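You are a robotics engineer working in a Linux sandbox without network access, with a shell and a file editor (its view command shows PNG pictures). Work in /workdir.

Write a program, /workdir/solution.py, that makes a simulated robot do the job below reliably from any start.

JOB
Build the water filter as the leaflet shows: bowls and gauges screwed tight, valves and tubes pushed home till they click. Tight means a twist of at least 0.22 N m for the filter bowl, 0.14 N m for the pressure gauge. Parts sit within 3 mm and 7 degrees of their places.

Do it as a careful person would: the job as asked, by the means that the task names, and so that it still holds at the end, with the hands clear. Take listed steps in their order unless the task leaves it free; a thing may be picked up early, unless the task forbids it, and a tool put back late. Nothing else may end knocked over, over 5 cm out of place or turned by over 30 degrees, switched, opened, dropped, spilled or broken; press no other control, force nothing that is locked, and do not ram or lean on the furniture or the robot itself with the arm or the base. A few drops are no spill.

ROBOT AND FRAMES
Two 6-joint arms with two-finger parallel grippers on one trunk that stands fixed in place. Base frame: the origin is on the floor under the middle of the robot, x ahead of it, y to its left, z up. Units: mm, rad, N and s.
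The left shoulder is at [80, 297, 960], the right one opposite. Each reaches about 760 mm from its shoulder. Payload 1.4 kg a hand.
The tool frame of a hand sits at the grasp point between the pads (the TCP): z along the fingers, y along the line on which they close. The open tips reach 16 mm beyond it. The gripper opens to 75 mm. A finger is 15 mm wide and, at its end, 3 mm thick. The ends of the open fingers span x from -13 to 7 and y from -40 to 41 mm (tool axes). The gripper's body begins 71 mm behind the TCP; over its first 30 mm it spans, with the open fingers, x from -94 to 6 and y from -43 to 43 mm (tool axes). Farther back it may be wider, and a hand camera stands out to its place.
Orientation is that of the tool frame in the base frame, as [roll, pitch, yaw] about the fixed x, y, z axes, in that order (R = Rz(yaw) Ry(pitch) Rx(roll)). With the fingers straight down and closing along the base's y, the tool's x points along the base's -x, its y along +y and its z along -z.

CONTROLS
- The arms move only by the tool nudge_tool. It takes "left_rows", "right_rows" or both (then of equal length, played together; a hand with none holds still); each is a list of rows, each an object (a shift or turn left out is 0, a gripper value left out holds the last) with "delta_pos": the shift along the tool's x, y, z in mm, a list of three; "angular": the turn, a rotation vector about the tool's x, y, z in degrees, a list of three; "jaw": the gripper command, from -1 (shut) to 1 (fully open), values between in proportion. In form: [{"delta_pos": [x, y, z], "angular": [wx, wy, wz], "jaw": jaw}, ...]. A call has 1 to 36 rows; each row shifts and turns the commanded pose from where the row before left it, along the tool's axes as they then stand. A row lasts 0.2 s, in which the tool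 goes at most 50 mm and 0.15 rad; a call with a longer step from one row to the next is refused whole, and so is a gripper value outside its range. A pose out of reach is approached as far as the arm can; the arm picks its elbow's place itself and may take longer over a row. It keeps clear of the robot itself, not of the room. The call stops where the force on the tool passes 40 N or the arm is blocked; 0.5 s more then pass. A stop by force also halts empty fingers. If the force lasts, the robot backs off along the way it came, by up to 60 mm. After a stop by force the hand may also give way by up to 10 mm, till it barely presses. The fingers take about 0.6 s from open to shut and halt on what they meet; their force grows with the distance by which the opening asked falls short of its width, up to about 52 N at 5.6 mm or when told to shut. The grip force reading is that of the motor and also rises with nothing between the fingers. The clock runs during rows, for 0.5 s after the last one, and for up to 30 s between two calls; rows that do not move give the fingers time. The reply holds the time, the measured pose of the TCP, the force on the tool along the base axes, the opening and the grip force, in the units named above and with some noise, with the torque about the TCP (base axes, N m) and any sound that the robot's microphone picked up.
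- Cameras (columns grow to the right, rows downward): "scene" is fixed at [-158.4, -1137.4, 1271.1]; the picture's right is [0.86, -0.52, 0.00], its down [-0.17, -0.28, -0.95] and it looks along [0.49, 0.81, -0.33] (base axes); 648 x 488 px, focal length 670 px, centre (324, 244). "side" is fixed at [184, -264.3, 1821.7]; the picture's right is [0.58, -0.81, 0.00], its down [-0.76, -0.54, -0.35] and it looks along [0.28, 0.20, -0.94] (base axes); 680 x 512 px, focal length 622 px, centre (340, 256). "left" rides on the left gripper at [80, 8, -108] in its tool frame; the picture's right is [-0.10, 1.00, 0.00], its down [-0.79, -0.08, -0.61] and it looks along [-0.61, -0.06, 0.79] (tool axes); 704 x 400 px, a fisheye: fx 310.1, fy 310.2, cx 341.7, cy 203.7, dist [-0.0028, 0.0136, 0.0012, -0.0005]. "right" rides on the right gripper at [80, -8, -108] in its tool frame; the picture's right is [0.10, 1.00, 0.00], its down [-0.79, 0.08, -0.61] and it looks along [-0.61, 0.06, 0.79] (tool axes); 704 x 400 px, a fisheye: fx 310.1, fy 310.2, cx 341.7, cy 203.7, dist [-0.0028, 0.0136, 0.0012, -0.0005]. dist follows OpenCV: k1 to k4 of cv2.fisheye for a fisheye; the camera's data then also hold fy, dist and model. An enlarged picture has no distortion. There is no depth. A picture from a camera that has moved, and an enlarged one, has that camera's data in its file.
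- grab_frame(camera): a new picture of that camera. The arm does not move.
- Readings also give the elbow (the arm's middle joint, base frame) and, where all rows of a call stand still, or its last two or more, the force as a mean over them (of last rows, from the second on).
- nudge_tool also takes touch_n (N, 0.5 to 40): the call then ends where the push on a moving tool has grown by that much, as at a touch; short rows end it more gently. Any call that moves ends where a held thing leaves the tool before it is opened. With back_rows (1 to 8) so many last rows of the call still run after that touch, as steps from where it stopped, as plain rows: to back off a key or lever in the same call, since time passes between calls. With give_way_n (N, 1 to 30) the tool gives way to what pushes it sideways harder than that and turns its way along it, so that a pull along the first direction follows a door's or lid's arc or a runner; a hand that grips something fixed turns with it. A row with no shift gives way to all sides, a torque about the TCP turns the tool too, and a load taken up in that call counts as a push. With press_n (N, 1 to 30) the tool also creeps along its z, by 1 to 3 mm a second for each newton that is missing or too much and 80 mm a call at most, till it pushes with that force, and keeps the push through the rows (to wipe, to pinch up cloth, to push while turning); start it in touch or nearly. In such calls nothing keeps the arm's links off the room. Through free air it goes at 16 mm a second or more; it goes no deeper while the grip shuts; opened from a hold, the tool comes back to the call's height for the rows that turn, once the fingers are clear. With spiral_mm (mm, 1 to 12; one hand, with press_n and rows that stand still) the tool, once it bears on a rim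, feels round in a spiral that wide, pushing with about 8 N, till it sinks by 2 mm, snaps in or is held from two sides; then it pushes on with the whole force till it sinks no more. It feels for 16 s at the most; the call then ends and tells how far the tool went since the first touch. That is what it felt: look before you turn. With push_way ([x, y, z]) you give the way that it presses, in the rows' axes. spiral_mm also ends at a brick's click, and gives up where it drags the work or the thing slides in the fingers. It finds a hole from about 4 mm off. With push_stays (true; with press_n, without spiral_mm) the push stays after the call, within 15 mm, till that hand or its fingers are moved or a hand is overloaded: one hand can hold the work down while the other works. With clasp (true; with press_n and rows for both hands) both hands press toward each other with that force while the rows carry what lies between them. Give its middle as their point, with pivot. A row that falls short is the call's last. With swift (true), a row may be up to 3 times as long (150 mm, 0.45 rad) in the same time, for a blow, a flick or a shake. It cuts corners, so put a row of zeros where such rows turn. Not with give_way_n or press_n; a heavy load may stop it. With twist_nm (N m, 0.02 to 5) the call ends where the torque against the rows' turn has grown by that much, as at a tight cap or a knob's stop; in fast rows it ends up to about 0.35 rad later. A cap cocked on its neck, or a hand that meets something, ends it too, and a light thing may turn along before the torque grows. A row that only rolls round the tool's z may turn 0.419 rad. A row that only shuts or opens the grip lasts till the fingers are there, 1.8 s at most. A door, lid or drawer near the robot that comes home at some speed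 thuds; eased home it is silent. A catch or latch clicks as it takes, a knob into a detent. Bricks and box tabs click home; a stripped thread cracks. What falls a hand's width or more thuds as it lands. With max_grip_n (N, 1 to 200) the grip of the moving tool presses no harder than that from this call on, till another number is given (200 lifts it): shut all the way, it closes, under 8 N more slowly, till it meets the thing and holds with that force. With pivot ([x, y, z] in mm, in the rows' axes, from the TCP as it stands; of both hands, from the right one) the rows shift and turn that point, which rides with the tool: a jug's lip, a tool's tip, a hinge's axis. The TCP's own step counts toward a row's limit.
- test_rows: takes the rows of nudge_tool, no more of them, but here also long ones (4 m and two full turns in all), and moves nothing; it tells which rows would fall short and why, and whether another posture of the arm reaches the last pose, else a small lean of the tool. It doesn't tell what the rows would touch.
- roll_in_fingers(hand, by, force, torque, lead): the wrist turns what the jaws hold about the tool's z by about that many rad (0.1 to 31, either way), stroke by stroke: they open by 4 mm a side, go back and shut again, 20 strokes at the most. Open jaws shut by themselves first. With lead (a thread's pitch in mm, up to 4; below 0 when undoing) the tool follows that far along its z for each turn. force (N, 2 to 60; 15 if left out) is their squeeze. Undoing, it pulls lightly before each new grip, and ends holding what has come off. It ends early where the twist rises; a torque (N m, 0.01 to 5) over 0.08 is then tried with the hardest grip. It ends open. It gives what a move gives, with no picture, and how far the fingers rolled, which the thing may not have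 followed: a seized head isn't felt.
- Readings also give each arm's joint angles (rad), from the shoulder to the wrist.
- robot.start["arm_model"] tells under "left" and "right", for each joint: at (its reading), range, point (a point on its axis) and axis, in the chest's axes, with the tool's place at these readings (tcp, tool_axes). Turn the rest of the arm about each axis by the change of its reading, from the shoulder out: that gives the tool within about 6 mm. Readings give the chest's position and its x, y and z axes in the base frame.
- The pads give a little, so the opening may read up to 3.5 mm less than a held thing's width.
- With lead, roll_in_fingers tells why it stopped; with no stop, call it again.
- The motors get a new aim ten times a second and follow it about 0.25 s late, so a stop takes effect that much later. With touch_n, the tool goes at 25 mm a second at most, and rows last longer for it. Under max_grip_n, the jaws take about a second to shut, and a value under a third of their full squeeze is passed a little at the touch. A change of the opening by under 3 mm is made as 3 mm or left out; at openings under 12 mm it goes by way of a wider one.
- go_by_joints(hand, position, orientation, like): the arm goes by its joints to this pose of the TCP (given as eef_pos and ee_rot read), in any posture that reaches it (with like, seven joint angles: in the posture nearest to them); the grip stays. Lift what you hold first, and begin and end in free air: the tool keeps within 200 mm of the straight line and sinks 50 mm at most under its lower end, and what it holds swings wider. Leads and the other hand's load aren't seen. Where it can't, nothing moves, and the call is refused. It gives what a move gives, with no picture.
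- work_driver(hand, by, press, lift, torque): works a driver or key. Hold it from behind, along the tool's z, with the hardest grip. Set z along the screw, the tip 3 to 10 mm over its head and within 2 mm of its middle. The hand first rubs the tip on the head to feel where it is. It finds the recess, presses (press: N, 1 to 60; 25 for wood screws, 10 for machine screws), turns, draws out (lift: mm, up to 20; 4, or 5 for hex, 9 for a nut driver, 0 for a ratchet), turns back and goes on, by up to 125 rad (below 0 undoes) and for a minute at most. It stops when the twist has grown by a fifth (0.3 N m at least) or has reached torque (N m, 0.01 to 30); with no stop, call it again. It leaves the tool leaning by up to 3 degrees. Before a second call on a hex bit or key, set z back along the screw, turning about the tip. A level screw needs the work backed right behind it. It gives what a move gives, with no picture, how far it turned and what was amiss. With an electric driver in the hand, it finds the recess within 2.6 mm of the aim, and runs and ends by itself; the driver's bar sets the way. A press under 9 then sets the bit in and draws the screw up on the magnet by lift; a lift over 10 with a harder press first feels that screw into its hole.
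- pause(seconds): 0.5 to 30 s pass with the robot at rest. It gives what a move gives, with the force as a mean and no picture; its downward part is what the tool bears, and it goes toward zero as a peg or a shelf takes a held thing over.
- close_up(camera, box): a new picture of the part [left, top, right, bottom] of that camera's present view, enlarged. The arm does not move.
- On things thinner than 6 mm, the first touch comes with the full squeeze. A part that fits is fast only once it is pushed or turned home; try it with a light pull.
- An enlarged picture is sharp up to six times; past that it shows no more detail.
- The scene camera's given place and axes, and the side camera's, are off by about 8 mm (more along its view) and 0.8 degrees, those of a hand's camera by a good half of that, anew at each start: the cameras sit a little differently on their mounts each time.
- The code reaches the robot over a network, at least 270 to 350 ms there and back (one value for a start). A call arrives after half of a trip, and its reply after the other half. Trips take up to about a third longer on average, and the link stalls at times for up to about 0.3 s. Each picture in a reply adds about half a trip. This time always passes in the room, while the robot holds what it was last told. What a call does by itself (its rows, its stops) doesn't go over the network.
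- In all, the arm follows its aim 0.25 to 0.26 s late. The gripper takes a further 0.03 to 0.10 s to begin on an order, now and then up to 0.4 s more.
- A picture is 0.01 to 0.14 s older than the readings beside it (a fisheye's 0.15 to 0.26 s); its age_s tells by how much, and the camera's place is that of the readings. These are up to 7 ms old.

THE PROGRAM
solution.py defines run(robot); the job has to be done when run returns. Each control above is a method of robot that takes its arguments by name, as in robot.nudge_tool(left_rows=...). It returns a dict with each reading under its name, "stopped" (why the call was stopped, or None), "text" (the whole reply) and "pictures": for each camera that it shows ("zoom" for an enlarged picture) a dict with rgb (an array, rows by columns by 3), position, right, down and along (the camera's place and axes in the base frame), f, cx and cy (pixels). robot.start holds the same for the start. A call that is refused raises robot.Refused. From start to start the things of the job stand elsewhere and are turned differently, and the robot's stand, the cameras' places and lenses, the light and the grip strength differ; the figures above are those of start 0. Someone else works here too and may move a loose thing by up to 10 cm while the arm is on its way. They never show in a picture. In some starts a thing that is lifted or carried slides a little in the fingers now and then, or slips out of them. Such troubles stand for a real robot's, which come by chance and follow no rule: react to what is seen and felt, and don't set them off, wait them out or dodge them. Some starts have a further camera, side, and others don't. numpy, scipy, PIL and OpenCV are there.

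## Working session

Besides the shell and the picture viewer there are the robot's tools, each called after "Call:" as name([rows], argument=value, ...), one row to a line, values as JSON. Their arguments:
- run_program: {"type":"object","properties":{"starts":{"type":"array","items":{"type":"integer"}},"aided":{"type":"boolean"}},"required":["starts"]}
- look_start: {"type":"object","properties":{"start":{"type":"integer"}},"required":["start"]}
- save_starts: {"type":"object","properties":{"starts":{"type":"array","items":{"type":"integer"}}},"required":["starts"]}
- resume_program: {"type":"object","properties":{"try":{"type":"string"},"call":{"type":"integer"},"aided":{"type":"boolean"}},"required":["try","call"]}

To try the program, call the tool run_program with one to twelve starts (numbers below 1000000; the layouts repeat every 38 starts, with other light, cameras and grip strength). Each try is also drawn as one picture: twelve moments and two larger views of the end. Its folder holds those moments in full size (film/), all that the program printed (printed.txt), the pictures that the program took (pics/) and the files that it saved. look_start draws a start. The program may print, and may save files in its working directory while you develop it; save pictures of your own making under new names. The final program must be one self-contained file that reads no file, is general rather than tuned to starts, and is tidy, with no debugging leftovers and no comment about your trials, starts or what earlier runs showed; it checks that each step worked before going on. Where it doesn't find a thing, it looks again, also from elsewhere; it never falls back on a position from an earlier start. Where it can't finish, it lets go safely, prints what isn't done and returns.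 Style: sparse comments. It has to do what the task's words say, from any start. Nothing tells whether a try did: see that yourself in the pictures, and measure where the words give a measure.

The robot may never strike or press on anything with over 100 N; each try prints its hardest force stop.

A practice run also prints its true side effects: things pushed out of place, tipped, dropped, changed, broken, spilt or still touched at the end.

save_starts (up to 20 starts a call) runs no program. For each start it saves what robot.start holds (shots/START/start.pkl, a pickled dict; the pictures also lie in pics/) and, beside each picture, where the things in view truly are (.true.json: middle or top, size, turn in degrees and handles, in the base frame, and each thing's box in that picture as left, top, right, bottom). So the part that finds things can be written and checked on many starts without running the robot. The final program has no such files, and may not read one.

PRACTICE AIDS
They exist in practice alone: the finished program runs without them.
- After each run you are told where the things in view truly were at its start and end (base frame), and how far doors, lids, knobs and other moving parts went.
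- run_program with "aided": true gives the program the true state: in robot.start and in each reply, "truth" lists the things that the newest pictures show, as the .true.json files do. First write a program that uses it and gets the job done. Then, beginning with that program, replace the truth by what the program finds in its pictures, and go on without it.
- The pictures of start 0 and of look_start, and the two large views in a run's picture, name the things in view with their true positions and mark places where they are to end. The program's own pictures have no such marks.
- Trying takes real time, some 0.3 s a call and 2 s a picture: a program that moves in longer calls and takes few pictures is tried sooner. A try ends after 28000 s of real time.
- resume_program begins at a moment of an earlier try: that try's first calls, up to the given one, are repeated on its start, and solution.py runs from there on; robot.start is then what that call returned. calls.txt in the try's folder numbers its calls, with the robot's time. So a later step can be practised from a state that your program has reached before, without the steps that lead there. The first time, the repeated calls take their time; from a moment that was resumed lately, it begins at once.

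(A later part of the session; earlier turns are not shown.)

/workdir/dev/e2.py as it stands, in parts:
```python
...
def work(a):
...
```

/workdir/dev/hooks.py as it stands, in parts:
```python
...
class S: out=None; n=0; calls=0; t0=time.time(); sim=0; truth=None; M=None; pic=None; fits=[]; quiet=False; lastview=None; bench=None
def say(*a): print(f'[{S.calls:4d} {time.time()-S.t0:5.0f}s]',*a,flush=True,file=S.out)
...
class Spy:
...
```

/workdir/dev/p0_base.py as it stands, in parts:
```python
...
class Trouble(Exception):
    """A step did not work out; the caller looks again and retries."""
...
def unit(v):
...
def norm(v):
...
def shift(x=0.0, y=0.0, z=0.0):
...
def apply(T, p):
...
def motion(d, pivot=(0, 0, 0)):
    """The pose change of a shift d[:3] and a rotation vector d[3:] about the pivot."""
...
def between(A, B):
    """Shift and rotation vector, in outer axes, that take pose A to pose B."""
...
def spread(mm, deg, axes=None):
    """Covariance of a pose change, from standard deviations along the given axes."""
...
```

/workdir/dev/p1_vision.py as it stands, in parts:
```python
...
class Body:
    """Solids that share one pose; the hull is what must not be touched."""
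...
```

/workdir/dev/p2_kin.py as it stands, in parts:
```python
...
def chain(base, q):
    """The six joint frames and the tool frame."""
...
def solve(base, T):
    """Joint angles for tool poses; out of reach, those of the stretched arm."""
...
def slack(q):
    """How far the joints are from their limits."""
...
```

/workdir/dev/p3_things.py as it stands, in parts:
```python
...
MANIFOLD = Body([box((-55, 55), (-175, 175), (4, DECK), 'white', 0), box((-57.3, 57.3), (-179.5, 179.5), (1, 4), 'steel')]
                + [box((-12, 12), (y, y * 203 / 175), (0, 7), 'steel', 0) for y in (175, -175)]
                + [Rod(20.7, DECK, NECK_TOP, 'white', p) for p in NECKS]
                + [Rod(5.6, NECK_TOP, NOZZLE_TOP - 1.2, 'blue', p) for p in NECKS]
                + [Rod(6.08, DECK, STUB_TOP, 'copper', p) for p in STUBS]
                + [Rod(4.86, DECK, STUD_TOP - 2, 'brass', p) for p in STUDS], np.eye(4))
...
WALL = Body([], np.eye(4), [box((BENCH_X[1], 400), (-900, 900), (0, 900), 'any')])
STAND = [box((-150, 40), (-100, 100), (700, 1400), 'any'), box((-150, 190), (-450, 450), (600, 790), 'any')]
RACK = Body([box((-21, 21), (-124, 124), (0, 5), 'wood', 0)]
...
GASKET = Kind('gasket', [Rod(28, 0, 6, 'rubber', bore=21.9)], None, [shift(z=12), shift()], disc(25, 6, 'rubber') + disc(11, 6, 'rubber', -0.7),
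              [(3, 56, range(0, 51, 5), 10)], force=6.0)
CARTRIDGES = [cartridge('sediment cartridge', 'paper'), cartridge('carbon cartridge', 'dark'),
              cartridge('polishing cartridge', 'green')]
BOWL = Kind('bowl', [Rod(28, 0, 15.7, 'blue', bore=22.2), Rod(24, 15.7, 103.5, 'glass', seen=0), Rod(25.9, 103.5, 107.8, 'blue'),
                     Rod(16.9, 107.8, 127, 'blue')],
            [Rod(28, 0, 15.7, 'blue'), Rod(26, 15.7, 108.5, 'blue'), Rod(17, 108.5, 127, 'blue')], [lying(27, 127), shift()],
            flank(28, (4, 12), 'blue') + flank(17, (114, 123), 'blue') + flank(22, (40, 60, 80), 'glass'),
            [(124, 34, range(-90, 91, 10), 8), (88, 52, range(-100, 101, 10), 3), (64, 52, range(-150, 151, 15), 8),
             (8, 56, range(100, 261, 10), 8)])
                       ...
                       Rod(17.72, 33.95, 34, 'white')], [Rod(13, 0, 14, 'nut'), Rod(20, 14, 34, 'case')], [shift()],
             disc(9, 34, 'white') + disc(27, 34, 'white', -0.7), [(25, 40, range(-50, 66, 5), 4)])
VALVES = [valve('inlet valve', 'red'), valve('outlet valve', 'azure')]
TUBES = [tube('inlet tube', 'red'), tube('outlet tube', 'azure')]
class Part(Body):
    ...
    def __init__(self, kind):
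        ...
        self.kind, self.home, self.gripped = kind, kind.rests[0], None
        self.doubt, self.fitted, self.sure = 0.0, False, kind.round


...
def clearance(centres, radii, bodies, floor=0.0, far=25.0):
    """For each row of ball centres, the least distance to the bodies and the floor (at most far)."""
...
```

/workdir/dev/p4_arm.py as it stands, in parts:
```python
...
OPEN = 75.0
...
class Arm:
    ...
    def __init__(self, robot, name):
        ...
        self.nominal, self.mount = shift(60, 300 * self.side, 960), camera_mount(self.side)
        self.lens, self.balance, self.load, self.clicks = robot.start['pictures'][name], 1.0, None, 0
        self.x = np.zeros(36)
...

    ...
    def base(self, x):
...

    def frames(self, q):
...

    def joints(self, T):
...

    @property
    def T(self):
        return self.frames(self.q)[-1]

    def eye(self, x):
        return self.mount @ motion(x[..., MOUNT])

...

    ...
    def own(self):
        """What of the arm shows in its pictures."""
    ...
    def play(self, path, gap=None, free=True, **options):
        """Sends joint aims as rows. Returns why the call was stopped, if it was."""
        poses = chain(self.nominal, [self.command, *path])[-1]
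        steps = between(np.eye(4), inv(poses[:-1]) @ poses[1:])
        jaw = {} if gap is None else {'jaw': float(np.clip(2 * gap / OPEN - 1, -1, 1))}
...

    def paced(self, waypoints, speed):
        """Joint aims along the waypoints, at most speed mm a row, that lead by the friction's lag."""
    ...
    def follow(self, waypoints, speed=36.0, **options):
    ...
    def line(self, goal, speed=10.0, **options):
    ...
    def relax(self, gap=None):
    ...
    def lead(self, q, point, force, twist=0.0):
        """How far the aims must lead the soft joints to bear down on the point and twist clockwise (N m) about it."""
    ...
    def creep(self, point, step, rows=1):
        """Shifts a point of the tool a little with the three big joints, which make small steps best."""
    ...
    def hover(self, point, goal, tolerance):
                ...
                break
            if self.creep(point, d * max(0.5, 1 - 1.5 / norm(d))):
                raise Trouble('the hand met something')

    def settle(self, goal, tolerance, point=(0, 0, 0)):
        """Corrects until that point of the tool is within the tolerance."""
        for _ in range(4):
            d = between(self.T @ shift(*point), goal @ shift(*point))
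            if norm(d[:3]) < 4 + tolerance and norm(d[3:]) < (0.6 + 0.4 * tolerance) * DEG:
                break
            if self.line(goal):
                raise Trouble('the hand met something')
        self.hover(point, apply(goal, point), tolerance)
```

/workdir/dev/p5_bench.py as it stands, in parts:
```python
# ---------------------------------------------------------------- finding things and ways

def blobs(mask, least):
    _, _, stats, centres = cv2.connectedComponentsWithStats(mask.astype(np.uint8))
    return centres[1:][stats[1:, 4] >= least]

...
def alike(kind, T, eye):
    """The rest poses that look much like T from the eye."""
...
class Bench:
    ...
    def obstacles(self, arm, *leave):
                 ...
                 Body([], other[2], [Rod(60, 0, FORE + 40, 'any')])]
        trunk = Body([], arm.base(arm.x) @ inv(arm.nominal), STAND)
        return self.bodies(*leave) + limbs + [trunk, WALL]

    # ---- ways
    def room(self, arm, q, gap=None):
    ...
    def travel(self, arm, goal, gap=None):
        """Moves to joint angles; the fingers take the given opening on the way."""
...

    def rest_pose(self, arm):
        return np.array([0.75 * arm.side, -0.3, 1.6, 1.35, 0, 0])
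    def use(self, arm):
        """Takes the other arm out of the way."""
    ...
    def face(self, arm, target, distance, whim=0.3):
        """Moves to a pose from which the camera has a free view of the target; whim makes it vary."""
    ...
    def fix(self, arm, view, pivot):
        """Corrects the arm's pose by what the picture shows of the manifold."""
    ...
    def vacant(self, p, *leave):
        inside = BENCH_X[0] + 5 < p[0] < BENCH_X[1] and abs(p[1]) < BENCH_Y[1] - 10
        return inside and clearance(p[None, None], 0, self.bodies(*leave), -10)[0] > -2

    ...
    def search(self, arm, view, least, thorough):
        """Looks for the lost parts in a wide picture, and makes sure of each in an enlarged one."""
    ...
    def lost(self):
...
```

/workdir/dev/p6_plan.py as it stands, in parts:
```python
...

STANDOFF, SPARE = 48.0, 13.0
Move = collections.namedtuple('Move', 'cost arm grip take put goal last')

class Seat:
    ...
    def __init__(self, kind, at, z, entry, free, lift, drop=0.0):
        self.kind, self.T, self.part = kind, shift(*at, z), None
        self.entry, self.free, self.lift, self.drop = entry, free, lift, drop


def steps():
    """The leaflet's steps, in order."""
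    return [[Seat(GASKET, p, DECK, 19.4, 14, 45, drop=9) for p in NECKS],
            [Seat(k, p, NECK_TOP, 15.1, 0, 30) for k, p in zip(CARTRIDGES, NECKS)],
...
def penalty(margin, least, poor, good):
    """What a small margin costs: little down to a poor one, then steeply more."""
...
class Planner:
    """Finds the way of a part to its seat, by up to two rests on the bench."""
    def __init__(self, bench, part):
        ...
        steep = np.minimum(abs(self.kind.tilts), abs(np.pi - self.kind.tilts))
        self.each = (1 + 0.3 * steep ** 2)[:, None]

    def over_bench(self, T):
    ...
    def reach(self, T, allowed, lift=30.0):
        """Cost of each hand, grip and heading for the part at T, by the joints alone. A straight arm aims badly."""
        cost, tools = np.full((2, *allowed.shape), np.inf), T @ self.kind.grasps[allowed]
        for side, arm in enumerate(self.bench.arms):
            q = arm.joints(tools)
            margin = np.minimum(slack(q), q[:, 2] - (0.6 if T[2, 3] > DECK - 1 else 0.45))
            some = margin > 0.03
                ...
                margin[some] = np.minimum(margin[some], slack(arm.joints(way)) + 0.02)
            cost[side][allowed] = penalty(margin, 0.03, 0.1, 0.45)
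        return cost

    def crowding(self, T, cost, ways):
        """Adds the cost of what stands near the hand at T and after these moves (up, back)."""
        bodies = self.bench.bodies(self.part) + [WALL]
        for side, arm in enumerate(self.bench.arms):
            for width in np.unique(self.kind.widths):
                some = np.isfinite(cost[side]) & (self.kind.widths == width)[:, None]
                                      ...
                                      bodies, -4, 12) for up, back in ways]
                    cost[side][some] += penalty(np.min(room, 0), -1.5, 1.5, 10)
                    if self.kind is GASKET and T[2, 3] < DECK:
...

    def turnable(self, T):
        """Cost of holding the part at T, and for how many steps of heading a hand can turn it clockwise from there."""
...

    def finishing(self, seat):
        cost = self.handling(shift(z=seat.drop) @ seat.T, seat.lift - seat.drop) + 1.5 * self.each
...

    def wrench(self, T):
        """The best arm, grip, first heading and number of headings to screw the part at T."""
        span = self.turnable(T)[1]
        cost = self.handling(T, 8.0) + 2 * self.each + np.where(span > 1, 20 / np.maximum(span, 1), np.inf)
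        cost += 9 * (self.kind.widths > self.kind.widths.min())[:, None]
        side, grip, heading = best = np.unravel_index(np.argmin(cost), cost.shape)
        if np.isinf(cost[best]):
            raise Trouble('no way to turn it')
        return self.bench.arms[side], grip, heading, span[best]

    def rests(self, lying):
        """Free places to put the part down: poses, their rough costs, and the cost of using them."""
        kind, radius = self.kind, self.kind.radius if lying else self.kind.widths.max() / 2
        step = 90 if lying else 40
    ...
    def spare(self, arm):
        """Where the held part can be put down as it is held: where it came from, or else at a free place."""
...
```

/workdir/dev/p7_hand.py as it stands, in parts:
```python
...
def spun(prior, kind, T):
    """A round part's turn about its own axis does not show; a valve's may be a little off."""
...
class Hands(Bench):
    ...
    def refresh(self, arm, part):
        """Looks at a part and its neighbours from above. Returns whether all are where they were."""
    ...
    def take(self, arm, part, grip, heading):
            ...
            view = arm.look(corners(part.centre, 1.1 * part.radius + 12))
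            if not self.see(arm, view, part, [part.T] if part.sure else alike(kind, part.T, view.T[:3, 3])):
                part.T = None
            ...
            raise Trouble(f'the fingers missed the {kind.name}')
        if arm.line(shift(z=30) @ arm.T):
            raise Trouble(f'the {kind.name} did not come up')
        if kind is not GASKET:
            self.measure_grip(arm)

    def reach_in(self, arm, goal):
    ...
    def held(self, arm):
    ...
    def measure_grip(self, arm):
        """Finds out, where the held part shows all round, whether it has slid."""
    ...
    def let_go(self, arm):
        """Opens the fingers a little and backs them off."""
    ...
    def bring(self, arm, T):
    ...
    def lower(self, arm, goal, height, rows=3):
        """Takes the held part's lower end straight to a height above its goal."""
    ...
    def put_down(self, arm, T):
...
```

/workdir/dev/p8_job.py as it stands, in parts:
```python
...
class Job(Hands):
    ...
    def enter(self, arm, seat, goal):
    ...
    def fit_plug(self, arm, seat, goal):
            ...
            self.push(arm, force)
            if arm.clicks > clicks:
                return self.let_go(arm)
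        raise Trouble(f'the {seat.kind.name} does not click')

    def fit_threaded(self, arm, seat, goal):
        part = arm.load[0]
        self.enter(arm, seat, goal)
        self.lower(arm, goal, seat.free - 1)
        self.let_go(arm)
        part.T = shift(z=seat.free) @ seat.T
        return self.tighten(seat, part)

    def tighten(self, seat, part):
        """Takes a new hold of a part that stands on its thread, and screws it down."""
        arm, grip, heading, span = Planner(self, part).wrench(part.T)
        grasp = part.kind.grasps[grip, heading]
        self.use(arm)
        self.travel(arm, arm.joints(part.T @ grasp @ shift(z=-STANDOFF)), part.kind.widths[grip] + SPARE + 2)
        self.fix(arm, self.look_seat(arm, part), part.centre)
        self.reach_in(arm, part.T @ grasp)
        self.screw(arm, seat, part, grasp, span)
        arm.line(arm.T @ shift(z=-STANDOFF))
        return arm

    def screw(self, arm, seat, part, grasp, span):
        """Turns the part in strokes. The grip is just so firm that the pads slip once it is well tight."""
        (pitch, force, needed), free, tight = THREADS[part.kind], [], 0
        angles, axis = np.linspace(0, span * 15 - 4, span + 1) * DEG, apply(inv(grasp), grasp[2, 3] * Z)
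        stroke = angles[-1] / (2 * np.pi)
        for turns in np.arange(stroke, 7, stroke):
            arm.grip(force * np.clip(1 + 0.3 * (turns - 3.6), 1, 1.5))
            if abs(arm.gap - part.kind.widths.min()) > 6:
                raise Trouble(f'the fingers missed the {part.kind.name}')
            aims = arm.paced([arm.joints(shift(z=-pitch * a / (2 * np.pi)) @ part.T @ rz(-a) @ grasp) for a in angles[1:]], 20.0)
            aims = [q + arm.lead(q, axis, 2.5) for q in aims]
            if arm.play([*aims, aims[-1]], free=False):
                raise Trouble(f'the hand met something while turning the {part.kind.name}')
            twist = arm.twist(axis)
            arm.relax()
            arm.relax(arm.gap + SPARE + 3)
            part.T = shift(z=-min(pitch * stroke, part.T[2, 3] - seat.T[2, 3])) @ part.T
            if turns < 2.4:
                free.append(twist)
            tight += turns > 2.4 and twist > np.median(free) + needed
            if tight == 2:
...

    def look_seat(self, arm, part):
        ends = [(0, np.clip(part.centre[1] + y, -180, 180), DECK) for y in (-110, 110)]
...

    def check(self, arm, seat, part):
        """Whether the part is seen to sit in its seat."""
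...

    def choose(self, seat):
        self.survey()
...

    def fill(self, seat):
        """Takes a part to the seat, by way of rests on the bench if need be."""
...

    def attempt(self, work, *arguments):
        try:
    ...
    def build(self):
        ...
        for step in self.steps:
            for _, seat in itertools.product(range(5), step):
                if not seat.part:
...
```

```bash
cd /workdir; cut -c1-420 runs/044_start42/log.txt; ls runs/044_start42/pics | tail -3
```

```text
[   0     0s] [ 1.24  1.02  0.95  0.89 -0.49 -1.05] [-236.08  305.82   78.55]
[   1     2s] [[ -0.85  -0.12   0.52 275.62]
 [ -0.1    0.99   0.08 195.12]
 [ -0.53   0.01  -0.85 820.29]
 [  0.     0.     0.     1.  ]]
[   2     7s] [ 1.24  1.11  0.31  1.47 -0.48 -1.05] [272.1 186.8 936.9]
[   2     7s] 0 0 10 {'stopped': None, 'text': 'every row is in reach', 'every row is in reach': '', 'truth': [{'name': 'bowl gasket', 'centre': [365.0, -27.0, 755.0], 'size': [56.0, 56.0, 6.0], 'yaw': -90.0, 'tilt': 0, 'foot_top_z': [752.0, 758.0]}, {'name': 'sediment cartridge', 'centre': [496.0, 327.0, 782.0], 'size': [35.0, 35.0, 85.0], 'yaw': -36.0, 'tilt': 0, 'foot_top_z': [740.0, 825.0]}, {'name': 'bowl gasket
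[   2     8s] 0 0 -12 {'stopped': None, 'text': "right hand would fall short: row 1 (row 1: the arm would meet the robot's body; short by 9.0 mm and 0.0 rad; no clear posture reaches the last pose from here; it does with the tool turned by [-0.035, 0.262, 0.0] rad about the base axes)", 'right hand would fall short': "row 1 (row 1: the arm would meet the robot's body; short by 9.0 mm and 0.0 rad; no clear posture rea
[   2     8s] 0 0 -30 {'stopped': None, 'text': "right hand would fall short: row 1 (row 1: the arm would meet the robot's body; short by 28.0 mm and 0.0 rad; no clear posture reaches the last pose from here; it does with the tool turned by [-0.035, 0.262, 0.0] rad about the base axes)", 'right hand would fall short': "row 1 (row 1: the arm would meet the robot's body; short by 28.0 mm and 0.0 rad; no clear posture r
[   2     8s] 0 0 -60 {'stopped': None, 'text': "right hand would fall short: row 1 (row 1: the arm would meet the robot's body; short by 57.0 mm and 0.0 rad; no clear posture reaches the last pose from here; it does with the tool turned by [0.262, 0.401, 0.209] rad about the base axes)", 'right hand would fall short': "row 1 (row 1: the arm would meet the robot's body; short by 57.0 mm and 0.0 rad; no clear posture 
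[   2     9s] 20 0 -12 {'stopped': None, 'text': "right hand would fall short: row 1 (row 1: the arm would meet the robot's body; short by 7.0 mm and 0.0 rad; no clear posture reaches the last pose from here; it does with the tool turned by [0.14, 0.192, 0.105] rad about the base axes)", 'right hand would fall short': "row 1 (row 1: the arm would meet the robot's body; short by 7.0 mm and 0.0 rad; no clear posture re
[   2     9s] 40 0 -12 {'stopped': None, 'text': 'every row is in reach', 'every row is in reach': '', 'truth': [{'name': 'bowl gasket', 'centre': [365.0, -27.0, 755.0], 'size': [56.0, 56.0, 6.0], 'yaw': -90.0, 'tilt': 0, 'foot_top_z': [752.0, 758.0]}, {'name': 'sediment cartridge', 'centre': [496.0, 327.0, 782.0], 'size': [35.0, 35.0, 85.0], 'yaw': -36.0, 'tilt': 0, 'foot_top_z': [740.0, 825.0]}, {'name': 'bowl gask
[   2    10s] 60 0 -12 {'stopped': None, 'text': 'every row is in reach', 'every row is in reach': '', 'truth': [{'name': 'bowl gasket', 'centre': [365.0, -27.0, 755.0], 'size': [56.0, 56.0, 6.0], 'yaw': -90.0, 'tilt': 0, 'foot_top_z': [752.0, 758.0]}, {'name': 'sediment cartridge', 'centre': [496.0, 327.0, 782.0], 'size': [35.0, 35.0, 85.0], 'yaw': -36.0, 'tilt': 0, 'foot_top_z': [740.0, 825.0]}, {'name': 'bowl gask
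[   2    10s] 0 -60 -12 {'stopped': None, 'text': "right hand would fall short: row 1 (row 1: the arm would meet the robot's body; short by 12.0 mm and 0.0 rad; no clear posture reaches the last pose from here; it does with the tool turned by [-0.175, 0.175, -0.087] rad about the base axes)", 'right hand would fall short': "row 1 (row 1: the arm would meet the robot's body; short by 12.0 mm and 0.0 rad; no clear post
[   2    10s] 0 -150 -12 {'stopped': None, 'text': "right hand would fall short: row 1 (row 1: the arm would meet the robot's body; short by 16.0 mm and 0.0 rad; no clear posture reaches the last pose from here; it does with the tool turned by [-0.175, 0.175, -0.087] rad about the base axes)", 'right hand would fall short': "row 1 (row 1: the arm would meet the robot's body; short by 16.0 mm and 0.0 rad; no clear pos
[   3    13s] 20 [ 1.24  1.03  0.87  0.96 -0.49 -1.06] [277.2 199.7 838.7] F [ 2.3  6.8 -1.3] M [-0.05  0.1   0.04] gap 74.9 grip 0.1 [1.241, 1.025, 0.0, 0.88, 0.955, 2.058, 1.056] [139.0, -67.9, 1097.0]
[   4    14s] 0 [ 1.24  1.01  0.96  0.88 -0.48 -1.05] [275.7 196.5 822.8] F [2.  9.6 2.7] M [-0.12  0.4  -0.05] gap 74.9 grip 0.0 [1.241, 1.014, 0.0, 0.963, 0.88, 2.054, 1.052] [139.0, -69.2, 1100.0]
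[   5    16s] -12 [ 1.24  1.01  0.96  0.88 -0.48 -1.05] [275.2 196.5 821.3] F [1.2 0.  4.8] M [-0.16  0.56  0.01] gap 74.9 grip 0.0 [1.241, 1.014, 0.0, 0.965, 0.876, 2.051, 1.052] [138.9, -68.9, 1099.3]
[   6    17s] -25 [ 1.24  1.01  0.97  0.87 -0.48 -1.05] [274.3 196.6 820.9] F [1.6 4.9 5.3] M [-0.18  0.8   0.01] gap 74.9 grip 0.1 [1.243, 1.014, 0.0, 0.967, 0.874, 2.047, 1.052] [138.9, -68.9, 1099.3]
000_side.png
018_scene.json
018_scene.png
```

```bash
cd /workdir; cat > solution.py <<'E'
import sys,re
sys.path.insert(0,'/workdir/dev')
from hooks import *
def run(robot):
    spy=Spy(robot); b=Job(spy); L,R=b.arms; S.quiet=True
    R.follow([b.rest_pose(R)])
    def test(arm,Ts):
        Ts=np.array([chain(arm.nominal,arm.command)[-1],*Ts]); st=between(np.eye(4),inv(Ts[:-1])@Ts[1:])
        return robot.test_rows(**{arm.name+'_rows':[{'delta_pos':s[:3].tolist(),'angular':(s[3:]/DEG).tolist()} for s in st]})['text']
    out=[]
    for y in (0,100,200,300,400,480):
        row=[]
        for x in (110,140,170,200,230,260):
            best='?'
            for h,t in ((0,-25),(-60,-10),(60,-10),(0,0),(-90,0),(90,0)):
                A=aim(h*DEG,t*DEG); zs=np.arange(930,700,-10); Ts=shift(x,y,zs+16*np.cos(t*DEG))@A
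                q=solve(L.nominal,Ts)
                if slack(q).min()<0.03: continue
                txt=test(L,Ts); m=re.search(r"row (\d+): ([a-z' ]*)",txt)
                best=f"{zs[int(m[1])-1]}{'B' if 'body' in m[2] else m[2][:12]}({h},{t})" if m else f'ok({h},{t})'
                out.append((x,y,h,t,txt)); break
            row.append(best)
        say(y,row)
    pickle.dump(out,open('probe.pkl','wb'))
E
```

```text
(no output)
```

Call:
run_program(starts=[42], aided=true)

```text
start 42: the program ran to its end; ended at 17 s after 37 calls; force stops 0; side effects: none; picture: runs/045_start42/film.png
truly, at the start (base frame, mm): bowl gasket middle [365.0, -27.0, 755.0], turned -90.0 degrees; sediment cartridge middle [496.0, 327.0, 782.0], turned -36.0 degrees; bowl gasket middle [365.0, -115.0, 755.0], turned -90.0 degrees; carbon cartridge middle [438.0, 226.0, 782.0], turned 125.0 degrees; bowl gasket middle [365.0, -203.0, 755.0], turned -90.0 degrees; polishing cartridge middle [572.0, 187.0, 782.0], turned -152.0 degrees; filter bowl middle [303.0, -347.0, 767.0], turned 29.0 degrees; filter bowl middle [706.0, -436.0, 767.0], turned -85.0 degrees; filter bowl middle [547.0, -388.0, 767.0], turned 15.0 degrees; pressure gauge middle [479.0, 121.0, 757.0], turned 8.0 degrees; inlet valve middle [354.0, 76.0, 751.0], turned -114.0 degrees; inlet tube middle [442.0, -480.0, 781.0], turned -90.0 degrees; pressure gauge middle [307.0, 192.0, 757.0], turned -63.0 degrees; outlet valve middle [431.0, -313.0, 751.0], turned 22.0 degrees; outlet tube middle [498.0, -480.0, 781.0], turned -90.0 degrees
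truly, at the end (base frame, mm): bowl gasket middle [365.0, -27.0, 755.0], turned -90.0 degrees; sediment cartridge middle [496.0, 327.0, 782.0], turned -36.0 degrees; bowl gasket middle [365.0, -115.0, 755.0], turned -90.0 degrees; carbon cartridge middle [438.0, 226.0, 782.0], turned 125.0 degrees; bowl gasket middle [365.0, -203.0, 755.0], turned -90.0 degrees; polishing cartridge middle [572.0, 187.0, 782.0], turned -152.0 degrees; filter bowl middle [303.0, -347.0, 767.0], turned 29.0 degrees; filter bowl middle [706.0, -436.0, 767.0], turned -85.0 degrees; filter bowl middle [547.0, -388.0, 767.0], turned 15.0 degrees; pressure gauge middle [479.0, 121.0, 757.0], turned 8.0 degrees; inlet valve middle [354.0, 76.0, 751.0], turned -114.0 degrees; inlet tube middle [442.0, -480.0, 781.0], turned -90.0 degrees; pressure gauge middle [307.0, 192.0, 757.0], turned -63.0 degrees; outlet valve middle [431.0, -313.0, 751.0], turned 22.0 degrees; outlet tube middle [498.0, -480.0, 781.0], turned -90.0 degrees
```

```bash
cd /workdir; cut -c1-220 runs/045_start42/log.txt; python3 - <<'E'
import cv2
from mont import montage
montage([cv2.imread('runs/044_start42/pics/018_scene.png'),cv2.imread('start0/pics/000_scene.png')],2,'/tmp/m.png',1.0)
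E
```

```text
[   1     3s] 0 ['860B(0,-25)', '850B(0,-25)', '850B(0,-25)', 'ok(0,-25)', 'ok(60,-10)', 'ok(60,-10)']
[   1     5s] 100 ['860B(0,-25)', '860B(0,-25)', '850B(0,-25)', 'ok(0,-25)', 'ok(0,-25)', 'ok(-60,-10)']
[   1     7s] 200 ['930B(0,-25)', '860B(0,-25)', '850B(0,-25)', 'ok(0,-25)', 'ok(0,-25)', 'ok(0,-25)']
[   1     9s] 300 ['930B(0,-25)', '920B(0,-25)', '850B(0,-25)', 'ok(0,-25)', 'ok(0,-25)', 'ok(0,-25)']
[   1    11s] 400 ['870B(0,-25)', '860B(0,-25)', '850B(0,-25)', 'ok(0,-25)', 'ok(0,-25)', 'ok(0,-25)']
[   1    12s] 480 ['840B(0,-25)', '830B(0,-25)', 'ok(0,-25)', 'ok(0,-25)', 'ok(0,-25)', 'ok(-60,-10)']
```

View /tmp/m.png

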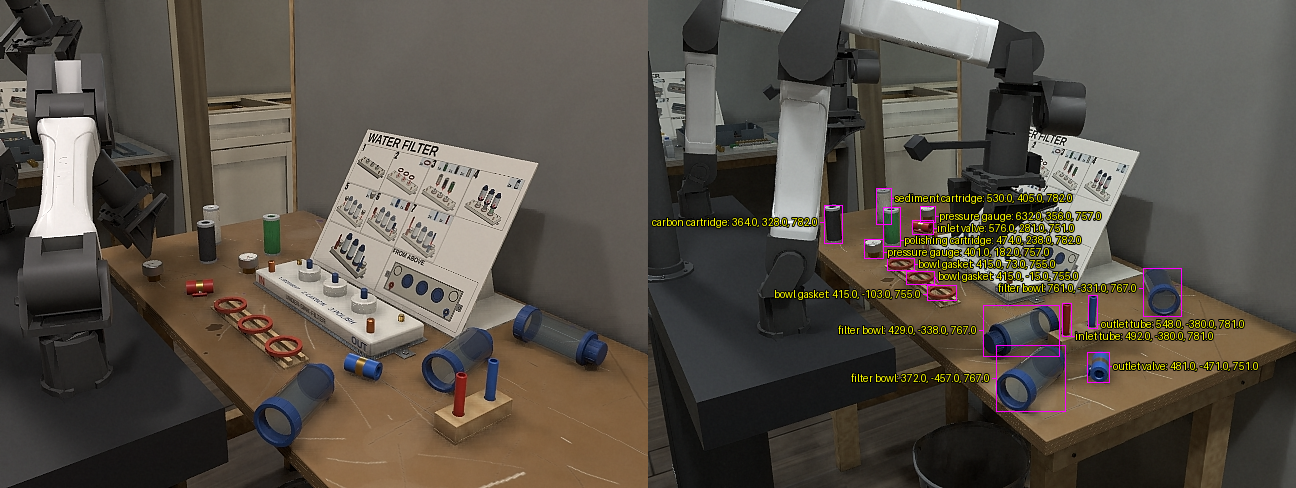

